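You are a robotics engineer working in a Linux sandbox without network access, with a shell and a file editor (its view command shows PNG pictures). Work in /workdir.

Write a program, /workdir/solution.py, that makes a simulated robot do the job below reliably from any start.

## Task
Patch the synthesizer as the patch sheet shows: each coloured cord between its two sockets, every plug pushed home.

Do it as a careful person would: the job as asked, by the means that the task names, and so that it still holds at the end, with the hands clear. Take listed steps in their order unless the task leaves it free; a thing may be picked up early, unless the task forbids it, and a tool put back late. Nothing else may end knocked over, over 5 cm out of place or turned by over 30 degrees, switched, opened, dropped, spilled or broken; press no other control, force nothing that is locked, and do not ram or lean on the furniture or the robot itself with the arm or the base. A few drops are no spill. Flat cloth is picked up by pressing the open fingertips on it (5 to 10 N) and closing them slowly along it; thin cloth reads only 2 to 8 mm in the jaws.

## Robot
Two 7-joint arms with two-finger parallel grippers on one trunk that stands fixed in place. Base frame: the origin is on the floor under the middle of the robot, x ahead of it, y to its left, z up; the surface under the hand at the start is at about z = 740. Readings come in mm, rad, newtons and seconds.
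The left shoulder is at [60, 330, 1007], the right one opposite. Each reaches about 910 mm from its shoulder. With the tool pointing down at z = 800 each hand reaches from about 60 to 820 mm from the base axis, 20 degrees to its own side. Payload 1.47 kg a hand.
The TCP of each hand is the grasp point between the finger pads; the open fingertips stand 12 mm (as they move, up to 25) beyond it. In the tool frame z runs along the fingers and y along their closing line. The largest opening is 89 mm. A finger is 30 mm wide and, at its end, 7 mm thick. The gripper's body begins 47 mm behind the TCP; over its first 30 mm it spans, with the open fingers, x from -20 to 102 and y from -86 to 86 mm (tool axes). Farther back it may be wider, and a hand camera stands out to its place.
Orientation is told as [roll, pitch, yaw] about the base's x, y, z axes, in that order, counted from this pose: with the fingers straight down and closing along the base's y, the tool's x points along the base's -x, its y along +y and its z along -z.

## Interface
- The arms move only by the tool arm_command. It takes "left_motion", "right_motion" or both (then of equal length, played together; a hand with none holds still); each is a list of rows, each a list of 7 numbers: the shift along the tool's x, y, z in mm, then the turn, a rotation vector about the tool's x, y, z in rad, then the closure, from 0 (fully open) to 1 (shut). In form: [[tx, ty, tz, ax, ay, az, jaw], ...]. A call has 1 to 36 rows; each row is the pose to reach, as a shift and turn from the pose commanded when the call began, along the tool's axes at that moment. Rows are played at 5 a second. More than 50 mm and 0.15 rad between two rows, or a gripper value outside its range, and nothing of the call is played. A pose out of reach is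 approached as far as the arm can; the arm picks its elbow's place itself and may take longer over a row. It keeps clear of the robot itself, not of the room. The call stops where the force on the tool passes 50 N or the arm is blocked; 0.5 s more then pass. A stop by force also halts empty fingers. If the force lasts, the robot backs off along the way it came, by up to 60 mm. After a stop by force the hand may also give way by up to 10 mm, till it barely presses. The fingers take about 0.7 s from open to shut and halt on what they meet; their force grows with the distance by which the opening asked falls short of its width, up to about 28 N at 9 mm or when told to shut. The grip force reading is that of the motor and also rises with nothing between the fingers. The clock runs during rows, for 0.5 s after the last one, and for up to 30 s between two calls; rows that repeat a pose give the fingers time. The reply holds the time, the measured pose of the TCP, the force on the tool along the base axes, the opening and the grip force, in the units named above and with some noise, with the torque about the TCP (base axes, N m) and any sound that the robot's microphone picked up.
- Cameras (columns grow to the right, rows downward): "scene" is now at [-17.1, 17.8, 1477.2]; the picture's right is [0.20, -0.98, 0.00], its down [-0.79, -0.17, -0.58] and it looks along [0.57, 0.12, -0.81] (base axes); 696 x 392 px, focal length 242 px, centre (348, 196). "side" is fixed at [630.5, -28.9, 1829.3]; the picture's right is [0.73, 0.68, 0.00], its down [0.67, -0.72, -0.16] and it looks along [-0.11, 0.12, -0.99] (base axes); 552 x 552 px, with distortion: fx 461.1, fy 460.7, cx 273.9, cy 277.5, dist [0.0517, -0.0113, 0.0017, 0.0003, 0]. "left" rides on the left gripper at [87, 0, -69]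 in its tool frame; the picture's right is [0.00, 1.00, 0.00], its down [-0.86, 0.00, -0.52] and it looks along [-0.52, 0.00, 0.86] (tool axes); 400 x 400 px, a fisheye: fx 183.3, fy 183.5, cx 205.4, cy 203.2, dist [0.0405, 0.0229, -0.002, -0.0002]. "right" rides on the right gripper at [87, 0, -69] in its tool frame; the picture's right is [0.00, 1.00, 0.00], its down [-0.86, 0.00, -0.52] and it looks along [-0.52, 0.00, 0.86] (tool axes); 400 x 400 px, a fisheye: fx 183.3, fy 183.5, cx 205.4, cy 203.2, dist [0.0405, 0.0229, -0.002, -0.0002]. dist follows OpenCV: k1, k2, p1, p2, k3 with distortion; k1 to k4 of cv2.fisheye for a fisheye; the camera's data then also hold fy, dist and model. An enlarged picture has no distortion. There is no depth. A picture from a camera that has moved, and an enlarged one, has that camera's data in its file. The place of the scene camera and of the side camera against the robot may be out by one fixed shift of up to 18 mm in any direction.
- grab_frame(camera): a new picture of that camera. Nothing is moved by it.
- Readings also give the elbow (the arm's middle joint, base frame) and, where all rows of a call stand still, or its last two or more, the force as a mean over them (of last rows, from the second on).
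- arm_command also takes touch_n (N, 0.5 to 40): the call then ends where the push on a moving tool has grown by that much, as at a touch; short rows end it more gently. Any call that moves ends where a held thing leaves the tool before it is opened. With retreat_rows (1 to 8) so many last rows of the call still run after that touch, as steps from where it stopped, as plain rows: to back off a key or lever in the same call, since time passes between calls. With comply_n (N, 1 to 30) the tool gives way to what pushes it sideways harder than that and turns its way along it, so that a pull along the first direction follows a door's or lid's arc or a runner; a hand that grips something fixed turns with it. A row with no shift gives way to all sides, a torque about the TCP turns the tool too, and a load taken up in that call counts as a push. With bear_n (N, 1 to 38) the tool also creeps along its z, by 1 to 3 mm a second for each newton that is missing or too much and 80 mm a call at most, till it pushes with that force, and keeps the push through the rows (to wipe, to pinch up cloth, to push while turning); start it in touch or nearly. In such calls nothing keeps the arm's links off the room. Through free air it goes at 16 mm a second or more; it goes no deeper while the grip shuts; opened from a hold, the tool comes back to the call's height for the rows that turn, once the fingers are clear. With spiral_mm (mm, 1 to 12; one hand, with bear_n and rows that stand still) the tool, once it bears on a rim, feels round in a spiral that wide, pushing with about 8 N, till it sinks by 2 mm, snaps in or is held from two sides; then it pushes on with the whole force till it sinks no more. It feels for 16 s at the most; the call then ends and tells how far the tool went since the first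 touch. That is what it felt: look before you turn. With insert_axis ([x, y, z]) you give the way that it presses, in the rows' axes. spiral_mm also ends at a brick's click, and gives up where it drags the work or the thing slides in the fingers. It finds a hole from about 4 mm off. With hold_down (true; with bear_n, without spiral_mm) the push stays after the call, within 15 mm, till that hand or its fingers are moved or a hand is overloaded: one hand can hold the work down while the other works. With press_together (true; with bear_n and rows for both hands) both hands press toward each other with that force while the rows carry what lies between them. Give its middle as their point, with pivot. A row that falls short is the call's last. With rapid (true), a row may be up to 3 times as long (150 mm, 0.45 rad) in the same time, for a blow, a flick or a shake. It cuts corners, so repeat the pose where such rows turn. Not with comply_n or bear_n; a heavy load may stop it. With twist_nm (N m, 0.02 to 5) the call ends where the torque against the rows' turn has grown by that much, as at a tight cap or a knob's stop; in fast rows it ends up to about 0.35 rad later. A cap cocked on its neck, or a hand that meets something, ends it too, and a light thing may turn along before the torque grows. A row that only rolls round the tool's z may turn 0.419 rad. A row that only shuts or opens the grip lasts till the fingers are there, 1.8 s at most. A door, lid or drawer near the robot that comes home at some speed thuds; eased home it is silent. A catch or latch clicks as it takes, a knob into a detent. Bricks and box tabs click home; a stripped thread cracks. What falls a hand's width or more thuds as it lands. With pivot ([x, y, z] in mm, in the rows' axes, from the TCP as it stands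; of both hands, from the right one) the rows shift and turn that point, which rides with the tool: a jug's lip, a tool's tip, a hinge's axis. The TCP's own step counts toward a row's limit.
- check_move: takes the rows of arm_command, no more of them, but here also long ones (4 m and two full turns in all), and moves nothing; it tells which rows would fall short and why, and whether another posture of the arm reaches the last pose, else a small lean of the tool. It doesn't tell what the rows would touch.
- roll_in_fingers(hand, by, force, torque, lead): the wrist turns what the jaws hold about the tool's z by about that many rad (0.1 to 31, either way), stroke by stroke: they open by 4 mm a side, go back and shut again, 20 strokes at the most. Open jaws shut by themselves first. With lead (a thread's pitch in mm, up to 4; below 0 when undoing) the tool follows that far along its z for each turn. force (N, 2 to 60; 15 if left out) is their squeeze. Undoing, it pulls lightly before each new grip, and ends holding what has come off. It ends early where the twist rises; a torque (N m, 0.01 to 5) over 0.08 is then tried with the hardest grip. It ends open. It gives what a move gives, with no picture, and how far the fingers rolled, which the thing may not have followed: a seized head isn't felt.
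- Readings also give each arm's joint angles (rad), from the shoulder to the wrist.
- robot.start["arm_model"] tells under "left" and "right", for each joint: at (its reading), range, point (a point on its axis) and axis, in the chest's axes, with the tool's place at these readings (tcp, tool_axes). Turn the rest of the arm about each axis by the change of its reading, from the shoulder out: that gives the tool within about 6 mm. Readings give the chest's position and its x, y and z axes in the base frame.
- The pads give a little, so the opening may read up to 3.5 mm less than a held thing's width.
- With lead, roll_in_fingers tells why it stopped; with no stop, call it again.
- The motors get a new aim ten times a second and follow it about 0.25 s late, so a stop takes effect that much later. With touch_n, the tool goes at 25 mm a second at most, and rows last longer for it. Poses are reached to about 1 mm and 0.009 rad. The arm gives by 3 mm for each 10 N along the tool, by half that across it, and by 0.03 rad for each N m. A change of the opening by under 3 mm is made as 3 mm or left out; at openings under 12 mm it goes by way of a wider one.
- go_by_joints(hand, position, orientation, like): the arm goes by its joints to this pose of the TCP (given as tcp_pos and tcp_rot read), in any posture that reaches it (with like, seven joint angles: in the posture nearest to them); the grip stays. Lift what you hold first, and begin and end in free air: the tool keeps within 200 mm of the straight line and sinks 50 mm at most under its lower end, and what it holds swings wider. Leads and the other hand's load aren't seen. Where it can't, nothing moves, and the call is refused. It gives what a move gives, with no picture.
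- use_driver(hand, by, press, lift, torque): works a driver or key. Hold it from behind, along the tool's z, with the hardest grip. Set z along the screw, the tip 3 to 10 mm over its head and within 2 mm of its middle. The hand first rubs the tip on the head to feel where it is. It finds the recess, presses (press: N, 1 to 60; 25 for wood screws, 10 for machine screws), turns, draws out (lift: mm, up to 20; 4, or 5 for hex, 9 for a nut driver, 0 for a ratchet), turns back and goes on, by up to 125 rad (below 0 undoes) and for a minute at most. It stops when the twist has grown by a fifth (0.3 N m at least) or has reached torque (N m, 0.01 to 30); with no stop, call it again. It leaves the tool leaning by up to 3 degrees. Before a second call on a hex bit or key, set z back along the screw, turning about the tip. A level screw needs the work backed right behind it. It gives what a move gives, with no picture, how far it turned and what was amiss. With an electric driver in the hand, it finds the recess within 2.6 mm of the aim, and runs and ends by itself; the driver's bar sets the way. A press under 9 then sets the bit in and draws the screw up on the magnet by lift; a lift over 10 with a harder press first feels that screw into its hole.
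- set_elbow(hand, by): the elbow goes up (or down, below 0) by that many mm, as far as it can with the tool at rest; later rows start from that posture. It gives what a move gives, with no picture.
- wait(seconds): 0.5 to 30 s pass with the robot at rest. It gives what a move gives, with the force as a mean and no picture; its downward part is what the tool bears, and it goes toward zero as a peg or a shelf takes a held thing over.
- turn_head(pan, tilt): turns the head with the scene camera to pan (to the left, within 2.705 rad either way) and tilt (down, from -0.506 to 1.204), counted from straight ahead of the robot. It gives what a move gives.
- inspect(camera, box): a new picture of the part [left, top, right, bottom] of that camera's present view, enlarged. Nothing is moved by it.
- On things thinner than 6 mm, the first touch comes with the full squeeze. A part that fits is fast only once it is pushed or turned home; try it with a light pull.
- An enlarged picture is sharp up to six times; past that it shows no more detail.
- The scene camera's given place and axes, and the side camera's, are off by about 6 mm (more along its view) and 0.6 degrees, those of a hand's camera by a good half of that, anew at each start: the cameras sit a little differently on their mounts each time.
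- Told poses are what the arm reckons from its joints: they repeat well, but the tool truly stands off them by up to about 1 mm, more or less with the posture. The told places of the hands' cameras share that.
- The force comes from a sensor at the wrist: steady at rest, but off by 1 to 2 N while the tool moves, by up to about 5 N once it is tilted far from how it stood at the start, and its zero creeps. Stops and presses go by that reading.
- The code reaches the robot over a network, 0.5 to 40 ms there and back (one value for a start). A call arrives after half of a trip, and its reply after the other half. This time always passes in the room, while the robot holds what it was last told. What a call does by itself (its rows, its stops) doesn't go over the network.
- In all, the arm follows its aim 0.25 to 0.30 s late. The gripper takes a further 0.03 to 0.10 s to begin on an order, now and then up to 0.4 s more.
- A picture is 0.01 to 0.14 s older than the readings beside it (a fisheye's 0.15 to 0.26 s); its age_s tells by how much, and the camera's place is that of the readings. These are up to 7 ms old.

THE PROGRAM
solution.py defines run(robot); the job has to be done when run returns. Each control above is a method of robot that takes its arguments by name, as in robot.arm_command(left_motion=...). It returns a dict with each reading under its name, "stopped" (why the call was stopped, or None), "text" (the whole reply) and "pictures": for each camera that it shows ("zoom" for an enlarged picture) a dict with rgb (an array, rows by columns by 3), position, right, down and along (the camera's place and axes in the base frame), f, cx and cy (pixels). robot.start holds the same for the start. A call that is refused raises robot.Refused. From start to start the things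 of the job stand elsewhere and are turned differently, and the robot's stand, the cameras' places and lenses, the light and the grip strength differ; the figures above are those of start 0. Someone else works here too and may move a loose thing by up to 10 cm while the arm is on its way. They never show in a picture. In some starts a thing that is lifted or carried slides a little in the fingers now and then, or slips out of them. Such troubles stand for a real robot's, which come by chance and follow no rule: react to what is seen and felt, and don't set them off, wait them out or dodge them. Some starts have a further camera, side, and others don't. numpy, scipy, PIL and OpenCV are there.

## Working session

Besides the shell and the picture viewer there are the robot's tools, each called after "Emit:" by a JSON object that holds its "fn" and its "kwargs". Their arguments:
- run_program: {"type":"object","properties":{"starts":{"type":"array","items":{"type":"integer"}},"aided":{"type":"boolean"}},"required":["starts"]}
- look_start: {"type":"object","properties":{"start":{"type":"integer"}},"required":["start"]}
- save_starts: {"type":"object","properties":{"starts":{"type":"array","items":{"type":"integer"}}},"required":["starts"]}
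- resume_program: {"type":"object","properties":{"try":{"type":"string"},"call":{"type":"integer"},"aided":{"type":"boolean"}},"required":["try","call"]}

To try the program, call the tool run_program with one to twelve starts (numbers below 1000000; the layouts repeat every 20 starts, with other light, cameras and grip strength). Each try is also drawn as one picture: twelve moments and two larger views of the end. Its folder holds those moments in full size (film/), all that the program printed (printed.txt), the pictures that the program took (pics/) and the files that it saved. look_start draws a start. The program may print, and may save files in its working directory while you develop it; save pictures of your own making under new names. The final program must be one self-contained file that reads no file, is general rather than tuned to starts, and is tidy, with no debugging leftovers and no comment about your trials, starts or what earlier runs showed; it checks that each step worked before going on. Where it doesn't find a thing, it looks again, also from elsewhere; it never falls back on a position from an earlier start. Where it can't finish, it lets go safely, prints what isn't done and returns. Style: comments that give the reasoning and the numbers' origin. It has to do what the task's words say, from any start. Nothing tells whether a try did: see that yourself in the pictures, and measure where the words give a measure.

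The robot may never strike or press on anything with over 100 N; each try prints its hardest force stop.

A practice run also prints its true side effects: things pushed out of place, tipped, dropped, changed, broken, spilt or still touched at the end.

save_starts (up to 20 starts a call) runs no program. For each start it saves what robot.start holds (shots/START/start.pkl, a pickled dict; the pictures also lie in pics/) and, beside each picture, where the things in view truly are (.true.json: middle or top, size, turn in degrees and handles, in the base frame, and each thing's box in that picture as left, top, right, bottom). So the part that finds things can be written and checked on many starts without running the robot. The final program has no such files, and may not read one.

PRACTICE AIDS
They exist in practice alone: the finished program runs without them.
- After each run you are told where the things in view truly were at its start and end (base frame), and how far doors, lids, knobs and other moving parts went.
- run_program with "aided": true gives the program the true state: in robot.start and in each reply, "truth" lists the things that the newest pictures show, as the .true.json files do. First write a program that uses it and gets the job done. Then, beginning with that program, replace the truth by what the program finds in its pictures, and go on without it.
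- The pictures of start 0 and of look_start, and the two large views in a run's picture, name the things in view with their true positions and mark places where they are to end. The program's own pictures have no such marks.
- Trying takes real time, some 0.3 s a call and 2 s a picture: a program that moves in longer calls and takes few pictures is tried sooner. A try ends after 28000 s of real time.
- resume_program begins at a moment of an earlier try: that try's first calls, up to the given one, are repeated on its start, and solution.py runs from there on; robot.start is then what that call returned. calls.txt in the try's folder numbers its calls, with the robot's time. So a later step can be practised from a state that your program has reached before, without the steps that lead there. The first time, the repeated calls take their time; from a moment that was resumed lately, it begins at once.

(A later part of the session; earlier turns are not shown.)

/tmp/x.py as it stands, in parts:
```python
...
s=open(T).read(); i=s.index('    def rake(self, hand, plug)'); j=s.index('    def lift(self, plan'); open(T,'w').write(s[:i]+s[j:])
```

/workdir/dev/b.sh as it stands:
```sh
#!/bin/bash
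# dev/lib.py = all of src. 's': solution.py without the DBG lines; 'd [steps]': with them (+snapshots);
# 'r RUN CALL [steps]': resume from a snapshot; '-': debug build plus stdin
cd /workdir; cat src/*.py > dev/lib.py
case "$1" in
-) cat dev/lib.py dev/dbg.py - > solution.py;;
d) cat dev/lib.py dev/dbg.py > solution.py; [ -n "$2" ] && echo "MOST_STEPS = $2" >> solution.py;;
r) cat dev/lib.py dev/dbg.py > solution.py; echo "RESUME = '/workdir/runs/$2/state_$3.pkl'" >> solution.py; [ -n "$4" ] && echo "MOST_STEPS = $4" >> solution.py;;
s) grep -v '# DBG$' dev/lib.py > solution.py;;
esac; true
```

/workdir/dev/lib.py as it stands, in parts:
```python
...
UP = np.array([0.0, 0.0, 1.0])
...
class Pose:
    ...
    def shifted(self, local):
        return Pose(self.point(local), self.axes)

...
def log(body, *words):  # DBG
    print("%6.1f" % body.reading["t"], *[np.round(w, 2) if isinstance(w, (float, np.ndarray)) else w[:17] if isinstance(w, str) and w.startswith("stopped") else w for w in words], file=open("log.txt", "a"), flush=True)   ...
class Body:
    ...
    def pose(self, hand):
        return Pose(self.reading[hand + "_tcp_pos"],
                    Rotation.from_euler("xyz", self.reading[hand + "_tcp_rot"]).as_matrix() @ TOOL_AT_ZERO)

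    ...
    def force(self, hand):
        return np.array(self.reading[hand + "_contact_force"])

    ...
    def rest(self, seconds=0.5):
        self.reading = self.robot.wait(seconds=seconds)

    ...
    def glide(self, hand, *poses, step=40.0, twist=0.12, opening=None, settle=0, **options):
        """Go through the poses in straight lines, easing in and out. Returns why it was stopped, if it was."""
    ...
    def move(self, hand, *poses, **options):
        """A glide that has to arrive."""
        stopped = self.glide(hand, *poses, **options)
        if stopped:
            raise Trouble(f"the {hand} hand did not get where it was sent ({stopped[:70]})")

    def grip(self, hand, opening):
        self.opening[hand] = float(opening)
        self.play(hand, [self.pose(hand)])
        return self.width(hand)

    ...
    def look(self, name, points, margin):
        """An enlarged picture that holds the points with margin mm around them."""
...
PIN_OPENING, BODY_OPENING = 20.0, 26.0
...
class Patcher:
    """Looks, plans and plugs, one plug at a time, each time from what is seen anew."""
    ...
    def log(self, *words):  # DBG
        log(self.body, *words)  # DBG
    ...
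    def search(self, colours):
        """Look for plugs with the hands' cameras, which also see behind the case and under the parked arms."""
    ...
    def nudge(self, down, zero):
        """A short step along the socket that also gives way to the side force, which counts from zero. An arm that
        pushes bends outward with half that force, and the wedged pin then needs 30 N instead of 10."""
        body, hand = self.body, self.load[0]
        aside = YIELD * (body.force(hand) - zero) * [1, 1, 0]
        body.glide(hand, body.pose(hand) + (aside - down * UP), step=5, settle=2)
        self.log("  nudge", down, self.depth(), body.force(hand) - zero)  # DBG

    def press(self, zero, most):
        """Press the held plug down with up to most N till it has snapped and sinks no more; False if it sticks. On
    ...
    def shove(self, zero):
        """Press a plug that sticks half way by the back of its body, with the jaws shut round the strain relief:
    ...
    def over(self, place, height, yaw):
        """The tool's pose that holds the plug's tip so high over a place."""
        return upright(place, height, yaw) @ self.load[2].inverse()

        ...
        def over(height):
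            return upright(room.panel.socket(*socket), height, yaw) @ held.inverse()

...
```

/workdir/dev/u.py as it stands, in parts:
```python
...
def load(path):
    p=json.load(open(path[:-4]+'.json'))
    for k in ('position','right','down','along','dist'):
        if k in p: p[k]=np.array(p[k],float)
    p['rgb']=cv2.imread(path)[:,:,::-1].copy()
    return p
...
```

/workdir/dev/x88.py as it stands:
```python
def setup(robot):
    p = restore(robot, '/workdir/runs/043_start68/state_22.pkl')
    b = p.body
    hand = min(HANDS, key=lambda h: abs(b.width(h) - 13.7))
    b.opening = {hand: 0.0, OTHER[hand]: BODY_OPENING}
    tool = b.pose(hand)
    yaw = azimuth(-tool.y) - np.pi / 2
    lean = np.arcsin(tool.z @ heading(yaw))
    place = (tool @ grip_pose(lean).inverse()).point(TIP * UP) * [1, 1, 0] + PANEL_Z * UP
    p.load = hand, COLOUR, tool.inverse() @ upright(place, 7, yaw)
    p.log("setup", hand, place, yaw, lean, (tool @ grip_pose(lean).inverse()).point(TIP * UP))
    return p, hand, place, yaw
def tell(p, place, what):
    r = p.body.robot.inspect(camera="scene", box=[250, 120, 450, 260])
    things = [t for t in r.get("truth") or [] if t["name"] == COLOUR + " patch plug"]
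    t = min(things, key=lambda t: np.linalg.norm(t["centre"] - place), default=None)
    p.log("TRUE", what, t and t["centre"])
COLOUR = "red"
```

Emit:
{"fn": "resume_program", "kwargs": {"try": "045_start88", "call": 305, "aided": true}}

```text
start 88: the program ran to its end; ended at 668 s after 67 calls; force stops 0; side effects: pat red lead is still touched; picture: runs/046_start88/film.png
truly, at the start (base frame, mm): white patch cord middle [617.0, -249.0, 743.0]; white patch plug middle [523.0, -293.0, 747.0], turned -53.0 degrees; white patch plug middle [546.0, -325.0, 747.0], turned -54.0 degrees; red patch cord middle [804.0, 197.0, 743.0]; red patch plug middle [703.0, 224.0, 747.0], turned -93.0 degrees; red patch plug middle [701.0, 184.0, 747.0], turned -94.0 degrees; yellow patch cord middle [810.0, -484.0, 743.0]; yellow patch plug middle [716.0, -438.0, 747.0], turned -105.0 degrees; yellow patch plug middle [706.0, -476.0, 747.0], turned -105.0 degrees; blue patch cord middle [681.0, 92.0, 743.0]; blue patch plug middle [602.0, 161.0, 747.0], turned -120.0 degrees; blue patch plug middle [582.0, 127.0, 747.0], turned -120.0 degrees; green patch cord middle [616.0, 400.0, 743.0]; green patch plug middle [512.0, 411.0, 747.0], turned -84.0 degrees; green patch plug middle [516.0, 371.0, 747.0], turned -84.0 degrees; orange patch cord middle [692.0, -417.0, 743.0]
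truly, at the end (base frame, mm): white patch cord middle [642.0, -14.0, 816.0]; white patch plug middle [634.0, 34.0, 795.0], turned 134.0 degrees; white patch plug middle [632.0, -12.0, 795.0], turned 36.0 degrees; red patch cord middle [593.0, -28.0, 894.0]; red patch plug middle [630.0, -58.0, 800.0], turned 33.0 degrees; red patch plug middle [595.0, -11.0, 795.0], turned 65.0 degrees; yellow patch cord middle [810.0, -484.0, 743.0]; yellow patch plug middle [716.0, -438.0, 747.0], turned -105.0 degrees; yellow patch plug middle [706.0, -476.0, 747.0], turned -105.0 degrees; blue patch cord middle [681.0, 92.0, 743.0]; blue patch plug middle [602.0, 161.0, 747.0], turned -120.0 degrees; blue patch plug middle [582.0, 127.0, 747.0], turned -120.0 degrees; green patch cord middle [616.0, 400.0, 743.0]; green patch plug middle [512.0, 411.0, 747.0], turned -84.0 degrees; green patch plug middle [516.0, 371.0, 747.0], turned -84.0 degrees; orange patch cord middle [547.0, -170.0, 870.0]
```

```bash
cd /workdir; cut -c1-170 runs/046_start88/log.txt; ls runs/046_start88/pics | head -50 | tr '\n' ' '
```

```text
 599.6 setup left [629.62 -57.85 790.  ] -1.39 -0.0 [629.62 -57.85 797.9 ]
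 599.6 TRUE before [630.0, -58.0, 834.0]
 603.5   nudge 4.0 12.6 [-0.9  0.5  2.5]
 604.7   nudge 4.0 16.8 [-0.9  0.5  3.4]
 605.9   nudge 4.0 19.5 [0.1 0.4 4.3]
 607.0   nudge 4.0 20.9 [-2.3  1.4  8. ]
 608.2   nudge 4.0 23.0 [-1.3  0.6  9.6]
 609.4   nudge 4.0 26.3 [-0.1  0.4  9.2]
 610.6   nudge 4.0 28.1 [-1.2  1.3 12.2]
 611.8   nudge 4.0 29.5 [-2.1  0.8 15.4]
 612.9   nudge 3.96 29.49 [-3.2  1.8 19.6]
 614.1   nudge 1.44 29.49 [-2.4  1.3 21.2]
 615.3   nudge 0.48 29.58 [ 0.2  0.3 20.7]
 616.5   nudge 0.78 29.58 [-0.5  0.8 22. ]
 617.7   nudge 0.0 29.58 [ 0.4 -0.8 21.7]
 619.0   nudge -7 29.58 [ 2.1 -1.7 13.3]
 620.4   nudge -6.65 28.19 [ 5.5 -3.9  6.8]
 621.6   nudge -3.4 27.89 [ 2.5 -1.6  4.6]
 621.6 press False
 621.6 TRUE pressed [630.0, -58.0, 799.0]
 628.9 shove 7.5 26.59 20.7 [ 1.6 -0.1  0.9]
 630.1   nudge 4.0 26.59 [-1.   1.7  5.6]
 631.2   nudge 4.0 26.67 [-2.1  2.4 10.2]
 632.4   nudge 4.0 28.04 [-0.8  1.3 12.3]
 633.6   nudge 4.0 28.04 [-3.4  3.1 18. ]
 634.8   nudge 3.6 28.03 [-3.3  2.8 20.7]
 636.0   nudge 1.98 28.11 [-1.5  1.3 22.6]
 637.1   nudge 0.84 28.09 [-0.8  1.3 23.3]
 638.3   nudge 0.42 28.08 [-0.2  0.2 22.7]
 639.7   nudge -7 28.09 [ 2.9 -2.6 14.1]
 641.1   nudge -7 28.12 [ 5.8 -4.2  6. ]
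 642.3   nudge -3.0 28.06 [ 2.5 -1.6  4.1]
 647.0 regrip 13.6 0.3
 647.0 shove -> False
 647.0 TRUE shoved [630.0, -58.0, 798.0]
 648.3   nudge -0.7 28.06 [0.7 0.5 0.7]
 648.3 TRUE easing [630.0, -58.0, 798.0]
 649.5   nudge -0.7 27.66 [ 0.5  0.  -1.1]
 649.5 TRUE easing [630.0, -58.0, 799.0]
 650.7   nudge -0.7 26.97 [-1.8  0.6 -1.3]
 650.7 TRUE easing [630.0, -58.0, 799.0]
 651.9   nudge -0.7 26.76 [-0.5  0.  -2.1]
 651.9 TRUE easing [630.0, -58.0, 799.0]
 653.1   nudge -0.7 26.76 [ 0.1 -0.2 -4.5]
 653.1 TRUE easing [630.0, -58.0, 799.0]
 654.4   nudge -0.7 26.76 [ 0.4 -0.5 -7.3]
 654.4 TRUE easing [630.0, -58.0, 800.0]
 656.6 TRUE open [630.0, -58.0, 800.0]
 659.2 TRUE wait [630.0, -58.0, 800.0]
 661.8 TRUE wait [630.0, -58.0, 800.0]
 664.4 TRUE wait [630.0, -58.0, 800.0]
 666.9 TRUE wait [630.0, -58.0, 800.0]
 668.0 TRUE away [630.0, -58.0, 800.0]
350_zoom.json 350_zoom.png 351_zoom.json 351_zoom.png 370_zoom.json 370_zoom.png 390_zoom.json 390_zoom.png 393_zoom.json 393_zoom.png 395_zoom.json 395_zoom.png 397_zoom.json 397_zoom.png 399_zoom.json 399_zoom.png 401_zoom.json 401_zoom.png 403_zoom.json 403_zoom.png 405_zoom.json 405_zoom.png 407_zoom.json 407_zoom.png 409_zoom.json 409_zoom.png 411_zoom.json 411_zoom.png 413_zoom.json 413_zoom.png 415_zoom.json 415_zoom.png 417_zoom.json 417_zoom.png 418_zoom.json 418_zoom.png 
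```

```bash
cd /workdir; dev/b.sh - < <(cat dev/x88.py; cat <<'E'
def press2(self, zero, most):
    b, hand = self.body, self.load[0]
    goal = 20
    for i in range(40):
        push = (b.force(hand) - zero)[2]
        if goal - push < 1.5: goal += 1
        self.nudge(np.clip(0.6 * (goal - push), 0, 4), zero)
        if "snap" in b.reading["text"] or goal > 36: break
    tell(self, PLACE[0], "snapped")
    for i in range(2):
        self.nudge(np.clip(0.6 * (20 - (b.force(hand) - zero)[2]), 0, 4), zero); tell(self, PLACE[0], "after")
    for _ in range(5):
        push = (b.force(hand) - zero)[2]
        if push > 5:
            self.nudge(-min(0.5 * push, 7), zero); tell(self, PLACE[0], "unload")
    return True
PLACE = []
def run(robot):
    p, hand, place, yaw = setup(robot); b = p.body; PLACE.append(place)
    zero = b.force(hand)
    b.glide(hand, p.over(place, -10, yaw), step=2, touch_n=3)
    ok = p.press(zero, 22); p.log("press", ok); tell(p, place, "pressed")
    Patcher.press = press2
    ok = p.shove(zero); p.log("shove ->", ok); tell(p, place, "shoved")
    for _ in range(7):
        p.nudge(-1, zero); tell(p, place, "easing")
    b.grip(hand, BODY_OPENING); tell(p, place, "open")
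    for _ in range(2):
        b.rest(2); tell(p, place, "wait")
    b.move(hand, b.pose(hand).shifted(-60 * UP)); tell(p, place, "away")
    b.look(hand, [place, place + 50 * UP], 40)
E
)
```

```text
(no output)
```

Emit:
{"fn": "resume_program", "kwargs": {"try": "045_start88", "call": 305, "aided": true}}

```text
start 88: the program ran to its end; ended at 666 s after 71 calls; force stops 0; side effects: pat red lead is still touched; picture: runs/047_start88/film.png
truly, at the start (base frame, mm): white patch cord middle [617.0, -249.0, 743.0]; white patch plug middle [523.0, -293.0, 747.0], turned -53.0 degrees; white patch plug middle [546.0, -325.0, 747.0], turned -54.0 degrees; red patch cord middle [804.0, 197.0, 743.0]; red patch plug middle [703.0, 224.0, 747.0], turned -93.0 degrees; red patch plug middle [701.0, 184.0, 747.0], turned -94.0 degrees; yellow patch cord middle [810.0, -484.0, 743.0]; yellow patch plug middle [716.0, -438.0, 747.0], turned -105.0 degrees; yellow patch plug middle [706.0, -476.0, 747.0], turned -105.0 degrees; blue patch cord middle [681.0, 92.0, 743.0]; blue patch plug middle [602.0, 161.0, 747.0], turned -120.0 degrees; blue patch plug middle [582.0, 127.0, 747.0], turned -120.0 degrees; green patch cord middle [616.0, 400.0, 743.0]; green patch plug middle [512.0, 411.0, 747.0], turned -84.0 degrees; green patch plug middle [516.0, 371.0, 747.0], turned -84.0 degrees; orange patch cord middle [692.0, -417.0, 743.0]
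truly, at the end (base frame, mm): white patch cord middle [642.0, -14.0, 816.0]; white patch plug middle [634.0, 34.0, 795.0], turned 134.0 degrees; white patch plug middle [632.0, -12.0, 795.0], turned 36.0 degrees; red patch cord middle [606.0, -28.0, 898.0]; red patch plug middle [630.0, -58.0, 799.0], turned 33.0 degrees; red patch plug middle [595.0, -11.0, 795.0], turned 65.0 degrees; yellow patch cord middle [810.0, -484.0, 743.0]; yellow patch plug middle [716.0, -438.0, 747.0], turned -105.0 degrees; yellow patch plug middle [706.0, -476.0, 747.0], turned -105.0 degrees; blue patch cord middle [681.0, 92.0, 743.0]; blue patch plug middle [602.0, 161.0, 747.0], turned -120.0 degrees; blue patch plug middle [582.0, 127.0, 747.0], turned -120.0 degrees; green patch cord middle [616.0, 400.0, 743.0]; green patch plug middle [512.0, 411.0, 747.0], turned -84.0 degrees; green patch plug middle [516.0, 371.0, 747.0], turned -84.0 degrees; orange patch cord middle [547.0, -170.0, 870.0]
```

```bash
cd /workdir; cut -c1-170 runs/047_start88/log.txt | sed -n '16,200p'
```

```text
 620.4   nudge -6.6 28.19 [ 3.1 -2.   6.8]
 621.6   nudge -3.4 28.19 [ 3.5 -2.9  2.7]
 621.6 press False
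 621.6 TRUE pressed [630.0, -58.0, 799.0]
 629.0 shove 8.1 26.59 21.0 [0.7 0.  0.5]
 630.2   nudge 4.0 26.58 [0.3 1.1 5.2]
 631.4   nudge 4.0 26.97 [-1.2  1.7  9.9]
 632.6   nudge 4.0 27.96 [-2.1  2.5 13.4]
 633.8   nudge 3.96 28.05 [-3.2  2.9 18. ]
 635.0   nudge 1.2 28.03 [-1.3  1.  18.1]
 636.1   nudge 1.14 28.22 [-0.2  0.6 19. ]
 637.3   nudge 1.2 28.22 [-1.2  0.2 20.4]
 638.5   nudge 0.96 28.31 [-0.8  0.2 21. ]
 639.7   nudge 1.2 28.6 [-1.   0.5 21.9]
 640.9    note ['heard: snap']
 640.9   nudge 1.26 29.0 [-1.6  1.  23. ]
 640.9 TRUE snapped [630.0, -59.0, 796.0]
 642.1   nudge 0.0 29.4 [-0.5  0.6 22.6]
 642.1 TRUE after [630.0, -59.0, 796.0]
 643.3   nudge 0.0 29.4 [-0.4  0.7 22.6]
 643.3 TRUE after [630.0, -59.0, 796.0]
 644.7   nudge -7 29.2 [ 4.7 -3.7 13.4]
 644.7 TRUE unload [630.0, -58.0, 796.0]
 646.2   nudge -6.7 29.14 [ 5.6 -3.6  6.2]
 646.2 TRUE unload [630.0, -58.0, 796.0]
 647.4   nudge -3.1 27.77 [ 1.8 -1.2  5.2]
 647.4 TRUE unload [630.0, -58.0, 798.0]
 648.6   nudge -2.6 27.78 [0.4 0.  3.9]
 648.6 TRUE unload [630.0, -59.0, 798.0]
 648.6 shove -> True
 648.6 TRUE shoved [630.0, -59.0, 798.0]
 649.9   nudge -1 27.78 [ 0.5 -0.2  3. ]
 649.9 TRUE easing [630.0, -59.0, 798.0]
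 651.1   nudge -1 27.78 [ 0.4 -1.8  2.5]
 651.1 TRUE easing [630.0, -58.0, 798.0]
 652.3   nudge -1 27.68 [ 0.8 -2.6  1.5]
 652.3 TRUE easing [630.0, -58.0, 798.0]
 653.6   nudge -1 26.99 [0.3 0.5 0.5]
 653.6 TRUE easing [630.0, -58.0, 799.0]
 654.8   nudge -1 26.29 [ 0.2  0.2 -0.5]
 654.8 TRUE easing [630.0, -58.0, 799.0]
 656.0   nudge -1 26.09 [ 0.6  0.  -4. ]
 656.0 TRUE easing [630.0, -58.0, 799.0]
 657.2   nudge -1 26.09 [-0.7  0.  -6.6]
 657.2 TRUE easing [630.0, -58.0, 799.0]
 659.5 TRUE open [630.0, -58.0, 799.0]
 662.1 TRUE wait [630.0, -58.0, 799.0]
 664.7 TRUE wait [630.0, -58.0, 799.0]
 665.9 TRUE away [630.0, -58.0, 799.0]
```

```bash
cd /workdir; cat > dev/t41.py <<'E'
import glob,re,sys,numpy as np
rows=[]
for d in sorted(sum([glob.glob('/workdir/runs/%s_*/log.txt'%r) for r in sys.argv[1:]],[])):
    L=open(d).read().split('\n')
    for i,l in enumerate(L):
        if re.match(r'\s*[\d.]+ in ',l):
            j=i-1; seq=[]
            while 'nudge' in L[j] or 'note' in L[j] or ' stop ' in L[j] or 'pull' in L[j]:
                if 'nudge' in L[j]:
                    w=L[j].split(); f=re.findall(r'\[([^\]]*)\]',L[j])[0].split()
                    seq.append((float(w[3]),float(f[2]),float(w[2])))
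                elif 'snap' in L[j]: seq.append('S')
                j-=1
            seq=seq[::-1]
            if 'S' not in seq: print('nosnap',d,l); continue
            k=seq.index('S'); pre=seq[:k]; post=[s for s in seq[k+1:] if s!='S']
            deepest=max(s[0] for s in post)
            g=lambda F:deepest-max([s[0] for s in pre if s[1]>F],default=0)
            rows.append((g(19),g(17),deepest-pre[-1][0],deepest-post[-1][0],d.split('/')[-2],l.split()[0],L[j].split()[1],' '.join('S' if s=='S' else '%.1f/%.0f'%s[:2] for s in seq[max(0,k-6):])))
print(len(rows))
for r in sorted(rows)[:32]: print('%.1f %.1f %.1f back %.1f'%r[:4],*r[4:])
print('back',np.percentile([r[3] for r in rows],[50,90,99,100]))
E
python3 dev/t41.py 041 043 044 | cut -c1-220
```

```text
340
1.6 1.6 1.6 back 0.3 041_start48 1145.0 shove 18.6/7 18.7/12 18.6/18 20.2/21 20.2/24 20.2/29 S 21.4/33 21.6/32 21.8/32 21.8/20 21.6/11 21.6/5
1.9 1.9 1.9 back 0.2 044_start67 348.3 shove 24.0/8 24.0/13 24.0/18 25.6/19 26.7/21 28.3/22 S 30.1/20 30.2/20 30.2/20 30.0/1
2.3 2.3 2.3 back 0.1 043_start64 1493.2 shove 25.7/7 25.8/13 25.9/19 26.6/22 27.1/22 S 29.4/20 29.4/20 29.4/21 29.3/8 29.2/3
2.4 2.4 2.4 back 0.0 041_start55 815.9 shove 26.2/7 26.3/13 26.7/17 27.2/22 27.4/22 S 29.8/2 29.8/7 29.8/12 29.7/2
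2.5 2.5 2.5 back 0.1 043_start99 662.8 shove 27.4/6 27.3/10 27.4/14 27.3/18 27.4/22 28.0/21 S 30.5/20 30.5/20 30.5/20 30.6/12 30.5/5
3.0 3.0 3.0 back 0.0 043_start78 1554.9 shove 19.9/6 20.1/11 20.1/15 20.0/20 20.0/25 27.0/20 S 30.0/18 30.0/20 30.0/20 30.0/10 30.0/5
3.2 3.2 3.2 back 0.1 043_start67 963.3 shove 27.6/7 27.6/12 27.7/16 27.6/20 27.7/21 S 30.9/19 30.9/21 30.9/20 30.8/11 30.9/6 30.8/3
5.2 2.5 2.5 back 0.0 041_start55 1325.0 feel 21.4/21 23.3/18 24.3/20 24.4/22 26.3/19 29.0/18 S 31.5/18 31.5/20 31.5/20 31.5/10 31.5/5
6.5 6.5 6.5 back 0.1 043_start68 245.0 shove 20.1/6 20.1/11 20.1/15 21.0/20 23.7/20 S 29.5/17 30.2/18 30.2/22 30.2/20 30.2/10 30.1/5
8.4 5.0 5.0 back 0.0 041_start48 339.4 feel 19.9/18 20.2/19 20.7/21 21.2/20 22.3/20 25.7/18 S 29.4/17 30.7/18 30.7/19 30.7/20 30.7/12 30.7/5
8.6 4.3 4.3 back 0.0 043_start64 1623.5 feel 20.5/19 20.6/20 21.1/21 22.5/19 25.6/18 26.8/19 S 29.9/17 30.2/19 31.1/20 31.1/19 31.1/21 31.1/9 31.1/4
9.8 6.4 3.3 back 0.0 043_start60 475.4 feel 19.1/13 19.8/16 20.5/19 20.6/20 24.0/17 27.1/17 S 30.2/17 30.4/19 30.4/19 30.4/8 30.4/5 30.4/3
9.9 5.8 1.9 back 0.0 041_start53 1312.9 shove 21.4/7 21.5/13 21.6/20 25.7/18 29.6/16 S 31.4/21 31.4/21 31.4/20 31.4/8 31.5/3
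9.9 9.9 5.0 back 0.0 043_start78 753.3 feel 18.1/4 19.8/8 20.8/13 21.3/16 22.2/20 27.1/12 S 31.1/14 32.1/17 32.1/19 32.1/20 32.0/9 32.1/4
9.9 3.0 3.0 back 0.0 043_start67 1190.4 feel 18.7/20 19.2/21 19.2/22 19.2/21 23.3/17 26.1/17 S 29.1/18 29.1/20 29.1/20 29.1/9 29.1/4
9.9 7.6 3.5 back 0.0 041_start51 1394.4 feel 20.0/20 20.2/20 20.3/21 20.5/22 22.8/17 26.9/16 S 30.1/18 30.4/19 30.4/20 30.4/9 30.4/4
9.9 9.9 4.8 back 0.0 041_start70 1420.9 feel 17.5/5 18.0/9 18.8/13 19.7/17 20.3/20 25.4/14 S 29.0/14 30.2/16 30.2/21 30.2/20 30.2/10 30.2/4
9.9 6.9 3.8 back 0.0 041_start51 783.8 feel 17.6/11 18.3/15 19.1/19 19.4/20 22.4/17 25.5/16 S 29.2/16 29.3/18 29.3/20 29.3/11 29.3/4
9.9 9.9 2.0 back 0.0 043_start64 356.8 feel 18.1/10 19.1/13 19.7/17 20.0/20 23.7/16 27.9/16 S 29.9/18 29.9/20 29.9/19 29.9/8 29.9/4
9.9 9.9 5.7 back 0.0 043_start78 535.3 feel 14.1/7 15.6/11 16.1/16 17.0/19 17.1/20 21.3/15 S 25.8/15 26.9/17 26.9/20 27.0/19 26.9/9 27.0/5 27.0/3
9.9 9.9 2.8 back 0.0 041_start63 314.7 feel 18.3/16 19.2/20 19.4/20 19.7/21 22.7/17 26.8/16 S 29.6/18 29.6/19 29.6/20 29.6/10 29.6/6 29.6/2
9.9 9.9 9.9 back 0.1 043_start62 779.7 shove 20.4/4 20.2/9 20.3/13 20.3/17 20.4/21 20.5/25 S 30.2/18 30.4/19 30.4/20 30.4/12 30.3/5
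9.9 9.9 9.9 back 0.1 043_start67 1597.2 shove 20.4/7 20.4/14 20.4/19 20.4/22 20.9/28 S 30.8/18 30.8/21 30.8/20 30.8/10 30.7/6 30.7/2
9.9 9.9 3.6 back 0.0 041_start54 876.6 shove 19.1/5 19.1/10 19.0/12 19.1/16 19.1/21 25.4/17 S 29.0/18 29.0/19 29.0/20 29.1/11 29.0/6 29.1/3
9.9 9.9 3.9 back 0.0 043_start65 982.8 feel 18.7/14 19.3/16 19.9/20 20.1/21 23.1/16 26.1/17 S 30.0/18 30.0/19 30.0/20 29.9/10 30.0/6 30.0/4
10.0 1.8 1.8 back 0.1 043_start62 1024.0 shove 19.3/5 19.8/11 19.9/16 19.8/20 19.6/25 28.0/18 S 29.7/22 29.8/20 29.8/20 29.7/10 29.8/6 29.7/2
10.0 10.0 10.0 back 0.0 043_start99 1905.4 shove 20.5/6 20.4/10 20.3/14 20.4/18 20.5/23 S 30.5/15 30.5/20 30.5/20 30.5/11 30.4/5
10.0 10.0 2.7 back 0.1 041_start58 728.6 shove 22.6/7 22.9/12 23.1/17 23.3/22 30.6/16 S 33.3/17 33.3/20 33.3/20 33.3/9 33.3/5 33.2/2
10.0 10.0 4.3 back 0.0 041_start54 1533.0 feel 17.1/7 17.9/11 18.6/15 19.6/19 22.8/16 25.3/16 S 29.1/16 29.6/19 29.6/18 29.6/20 29.6/9 29.6/4
10.0 10.0 1.7 back 0.0 041_start63 930.4 feel 17.5/13 18.2/17 18.7/20 18.9/20 24.3/14 27.2/15 S 28.9/18 28.9/19 28.9/20 28.9/10 28.9/4
10.0 10.0 1.7 back 0.0 043_start66 1037.8 feel 18.9/10 19.5/14 20.2/18 20.7/20 25.1/14 29.0/14 S 30.7/18 30.7/20 30.6/20 30.6/9 30.7/4
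10.0 10.0 2.4 back 0.0 043_start62 906.9 feel 18.4/11 19.4/16 19.9/19 20.2/21 24.3/15 27.8/16 S 30.2/17 30.2/20 30.2/20 30.2/8 30.2/3
back [0.     0.08   0.1961 0.29  ]
```

```bash
cd /workdir; python3 - <<'E'
import glob,re
for d in sorted(glob.glob('/workdir/runs/0[2-4]*/log.txt')):
    L=open(d).read().split('\n'); n=0
    for i,l in enumerate(L):
        if re.search(r' regrip 1[\d.]+ \[',l) and n<2:
            j=i+1; seq=[]; n+=1
            while 'nudge' in L[j] or 'note' in L[j] or ' stop ' in L[j]:
                if 'nudge' in L[j]:
                    w=L[j].split(); f=re.findall(r'\[([^\]]*)\]',L[j])[0].split()
                    seq.append('%.1f/%.0f'%(float(w[3]),float(f[2])))
                j+=1
            print(d.split('/')[-2],l.split()[0],' '.join(seq[:9]))
E
python3 - <<'E'
# bump force per start: the highest push before the snap, median over the insertions
import glob,re,numpy as np
for d in sorted(glob.glob('/workdir/runs/04[13]*/log.txt')):
    L=open(d).read().split('\n'); tops=[]; sl=[]
    for i,l in enumerate(L):
        if re.match(r'\s*[\d.]+ in ',l):
            j=i-1; seq=[]
            while 'nudge' in L[j] or 'note' in L[j] or ' stop ' in L[j]:
                if 'nudge' in L[j]: seq.append(float(re.findall(r'\[([^\]]*)\]',L[j])[0].split()[2]))
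                elif 'snap' in L[j]: seq=[]
                j-=1
            if seq: tops.append(max(seq))
    print(d.split('/')[-2],np.round(np.percentile(tops,[0,50,100])),end='; ')
E
```

```text
024_start10 1031.4 29.7/-7 27.6/-10 22.7/-11 14.0/-5 8.2/-2 5.1/-0 2.0/-2 -2.2/-1 -6.2/-1
024_start11 919.6 29.4/-7 29.4/-11 29.3/-15 22.1/-16 9.1/-5 4.7/-0 2.0/-1 -2.6/-1 -6.0/-1
024_start11 1429.6 29.7/-6 28.0/-9 22.1/-9 13.0/-3 8.9/0 5.5/-1 2.1/-0 -2.6/-0 -6.7/-0
024_start12 899.8 25.9/-6 25.9/-11 25.2/-21 21.6/-23 -0.4/-6 1.7/-8 -1.6/-8 -3.5/-8
024_start12 1295.4 29.2/-5 29.1/-10 28.7/-15 26.7/-17 20.4/-17 9.9/-10 0.8/-1 -1.6/-2 -6.2/-2
024_start14 714.1 29.6/-6 29.5/-11 29.5/-16 26.1/-16 20.3/-18 0.1/1 0.1/2 -1.8/-1 -6.9/-0
024_start15 907.6 28.0/-8 27.8/-13 26.5/-16 23.1/-20 17.3/-20 12.5/-19 8.5/-19 -0.8/-10 -6.5/-3
024_start15 1213.9 29.2/-5 29.2/-10 28.6/-15 21.9/-16 4.9/-0 3.5/0 2.1/-0 -2.3/-0 -6.4/0
024_start16 975.7 29.4/-7 26.1/-9 21.1/-9 12.2/-2 7.7/0 5.6/-0 1.3/-0 -2.6/-0 -6.7/-0
024_start16 1195.1 27.6/-6 27.9/-12 26.4/-15 20.5/-17 10.8/-10 3.9/-3 2.1/-4 -2.8/-5 -6.2/-5
024_start17 699.0 29.8/-6 29.8/-11 28.9/-14 22.1/-14 5.3/-1 4.5/1 2.0/-0 -1.9/-0 -5.6/-0
024_start19 451.2 29.9/-6 29.9/-11 24.4/-12 14.0/-5 4.3/0 3.1/1 2.0/-0 -2.2/-0 -6.2/-0
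024_start8 453.5 28.6/-5 28.6/-10 26.5/-12 19.7/-12 8.3/-3 5.4/-3 2.4/-4 -1.7/-4 -5.5/-3
024_start9 1503.4 28.9/-6 28.9/-11 28.4/-14 21.8/-16 7.3/-2 5.0/-3 1.2/-2 -2.4/-3 -6.6/-2
024_start9 1742.1 29.3/-8 27.2/-15 23.5/-16 13.6/-7 9.1/-2 5.9/-2 1.8/-3 -1.7/-3 -5.9/-3
028_start1 1201.2 30.3/-10 26.2/-10 14.3/-4 10.6/0 8.1/-1 4.2/-1 1.2/-1 -2.7/-1 -5.5/-1
028_start11 1698.6 29.9/-5 29.9/-11 23.9/-12 13.2/-4 5.4/-1 5.0/1 2.4/0 -2.0/-0 -5.7/-0
028_start16 871.5 27.8/-10 25.3/-15 21.5/-11 21.1/-16 17.0/-16 9.7/-12 6.3/-5 2.2/-6 -2.2/-5
028_start3 944.8 22.6/-3 22.6/-8 22.5/-11 18.8/-17 15.2/-17 4.8/-11 -3.5/-7
028_start3 1365.8 29.8/-8 26.5/-9 21.5/-9 13.8/-3 8.6/-1 4.8/0 1.6/-0 -2.7/-0 -6.8/-0
028_start6 1318.5 29.8/-6 29.8/-12 28.3/-15 21.7/-16 10.0/-5 4.1/-3 1.7/-0 -1.9/-2 -5.5/-2
029_start0 194.6 29.2/-3 29.1/-3 28.2/-8 24.8/-18 20.3/-19 10.0/-11 5.4/-2 1.3/-4 -2.9/-3
029_start11 168.4 30.3/-5 30.3/-10 24.5/-12 12.8/-5 8.1/0 6.4/0 2.1/-0 -1.8/-1 -6.0/-0
030_start26 1325.4 28.7/-6 28.1/-11 21.7/-11 12.6/-6 8.5/-2 5.5/-3 1.7/-2 -2.7/-3 -6.3/-3
030_start26 1757.6 29.3/-6 29.3/-12 24.8/-14 20.3/-14 7.2/-4 5.1/-3 2.7/-4 -1.7/-4 -5.6/-3
030_start29 1137.5 29.7/-8 29.7/-14 25.0/-15 7.7/-3 6.0/-3 2.3/-3 -2.1/-3 -4.1/-3
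033_start41 176.2 29.3/-6 29.2/-11 29.2/-17 25.0/-18 15.8/-9 -0.1/4 0.5/2 -2.3/-0 -6.3/-0
033_start43 1696.1 28.2/-8 27.1/-16 23.4/-16 19.9/-17 10.6/-9 2.0/-4 2.3/-2 -2.6/-3 -6.7/-3
033_start43 3227.2 28.5/-6 28.4/-10 28.4/-15 28.3/-20 20.8/-18 3.1/-2 1.1/-2 -2.6/-2 -6.3/-1
033_start50 2122.0 29.5/-7 29.4/-11 23.1/-12 14.6/-6 7.9/0 5.5/-1 1.8/-0 -1.8/-1 -6.1/-0
033_start57 1780.2 30.0/-6 29.7/-11 24.7/-10 14.5/-4 8.8/1 5.9/0 2.2/0 -1.7/0 -5.7/0
041_start59 1397.3 29.7/-6 28.7/-9 22.5/-9 13.7/-4 9.6/1 6.0/0 2.0/-0 -2.0/-0 -6.0/-0
043_start69 1716.6 29.3/-7 29.3/-12 29.1/-16 23.6/-17 12.6/-9 4.1/-1 1.1/-0 -2.1/-1 -5.8/-2
043_start69 1784.2 28.0/-6 28.0/-11 27.9/-14 27.1/-18 22.0/-22 3.3/-5 1.1/-3 -2.0/-4 -5.8/-4
044_start67 156.2 23.4/-7 18.1/-6 10.7/-0 7.8/-0 3.6/-0 -0.4/-0 -4.3/-0 -8.6/-0 -12.4/-0
044_start67 439.2 22.1/-4 14.4/-0 11.4/-1 7.3/-1 3.4/-1 0.5/-1 -3.4/-1 -7.5/-1 -11.5/-1
044_start69 152.0 24.1/-5 15.7/0 12.9/-0 8.0/-0 4.1/-0 0.2/-0 -3.7/-0 -8.0/-0 -12.0/-0
044_start69 403.6 19.9/1 17.2/-1 13.3/-0 8.7/-1 4.7/-1 1.2/-1 -2.6/-1 -6.9/-1 -10.7/-1
041_start48 [ 8. 15. 29.]; 041_start51 [ 9. 14. 24.]; 041_start52 [ 9. 17. 23.]; 041_start53 [ 9. 15. 21.]; 041_start54 [ 9. 13. 25.]; 041_start55 [ 9. 16. 26.]; 041_start58 [10. 19. 24.]; 041_start59 [ 9. 16. 23.]; 041_start63 [10. 16. 24.]; 041_start70 [10. 14. 26.]; 041_start77 [10. 13. 23.]; 041_start79 [ 9. 13. 22.]; 043_start119 [ 9. 14. 25.]; 043_start60 [ 9. 13. 22.]; 043_start61 [10. 14. 24.]; 043_start62 [10. 16. 25.]; 043_start64 [ 9. 14. 22.]; 043_start65 [10. 15. 21.]; 043_start66 [ 9. 15. 23.]; 043_start67 [10. 14. 28.]; 043_start68 [10. 13. 25.]; 043_start69 [ 9. 15. 21.]; 043_start78 [10. 15. 25.]; 043_start99 [ 9. 16. 23.]; 
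```

```bash
cd /workdir; ls; cat dev/b.sh; cat dev/x88.py; cat dev/e1.py
```

```text
__pycache__
dev
pics
room0.pkl
runs
shots
solution.py
src
start0
#!/bin/bash
# dev/lib.py = all of src. 's': solution.py without the DBG lines; 'd [steps]': with them (+snapshots);
# 'r RUN CALL [steps]': resume from a snapshot; '-': debug build plus stdin
cd /workdir; cat src/*.py > dev/lib.py
case "$1" in
-) cat dev/lib.py dev/dbg.py - > solution.py;;
d) cat dev/lib.py dev/dbg.py > solution.py; [ -n "$2" ] && echo "MOST_STEPS = $2" >> solution.py;;
r) cat dev/lib.py dev/dbg.py > solution.py; echo "RESUME = '/workdir/runs/$2/state_$3.pkl'" >> solution.py; [ -n "$4" ] && echo "MOST_STEPS = $4" >> solution.py;;
s) grep -v '# DBG$' dev/lib.py > solution.py;;
esac; true
def setup(robot):
    p = restore(robot, '/workdir/runs/043_start68/state_22.pkl')
    b = p.body
    hand = min(HANDS, key=lambda h: abs(b.width(h) - 13.7))
    b.opening = {hand: 0.0, OTHER[hand]: BODY_OPENING}
    tool = b.pose(hand)
    yaw = azimuth(-tool.y) - np.pi / 2
    lean = np.arcsin(tool.z @ heading(yaw))
    place = (tool @ grip_pose(lean).inverse()).point(TIP * UP) * [1, 1, 0] + PANEL_Z * UP
    p.load = hand, COLOUR, tool.inverse() @ upright(place, 7, yaw)
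    p.log("setup", hand, place, yaw, lean, (tool @ grip_pose(lean).inverse()).point(TIP * UP))
    return p, hand, place, yaw
def tell(p, place, what):
    r = p.body.robot.inspect(camera="scene", box=[250, 120, 450, 260])
    things = [t for t in r.get("truth") or [] if t["name"] == COLOUR + " patch plug"]
    t = min(things, key=lambda t: np.linalg.norm(t["centre"] - place), default=None)
    p.log("TRUE", what, t and t["centre"])
COLOUR = "red"
import re
def sub(path,a,b):
    s=open(path).read(); assert s.count(a)==1,(path,a[:50],s.count(a)); open(path,'w').write(s.replace(a,b))
def between(path,a,b,new):
    s=open(path).read(); i=s.index(a); j=s.index(b,i); open(path,'w').write(s[:i]+new+s[j:])
P='/workdir/src/60_plan.py'; T='/workdir/src/70_task.py'
```

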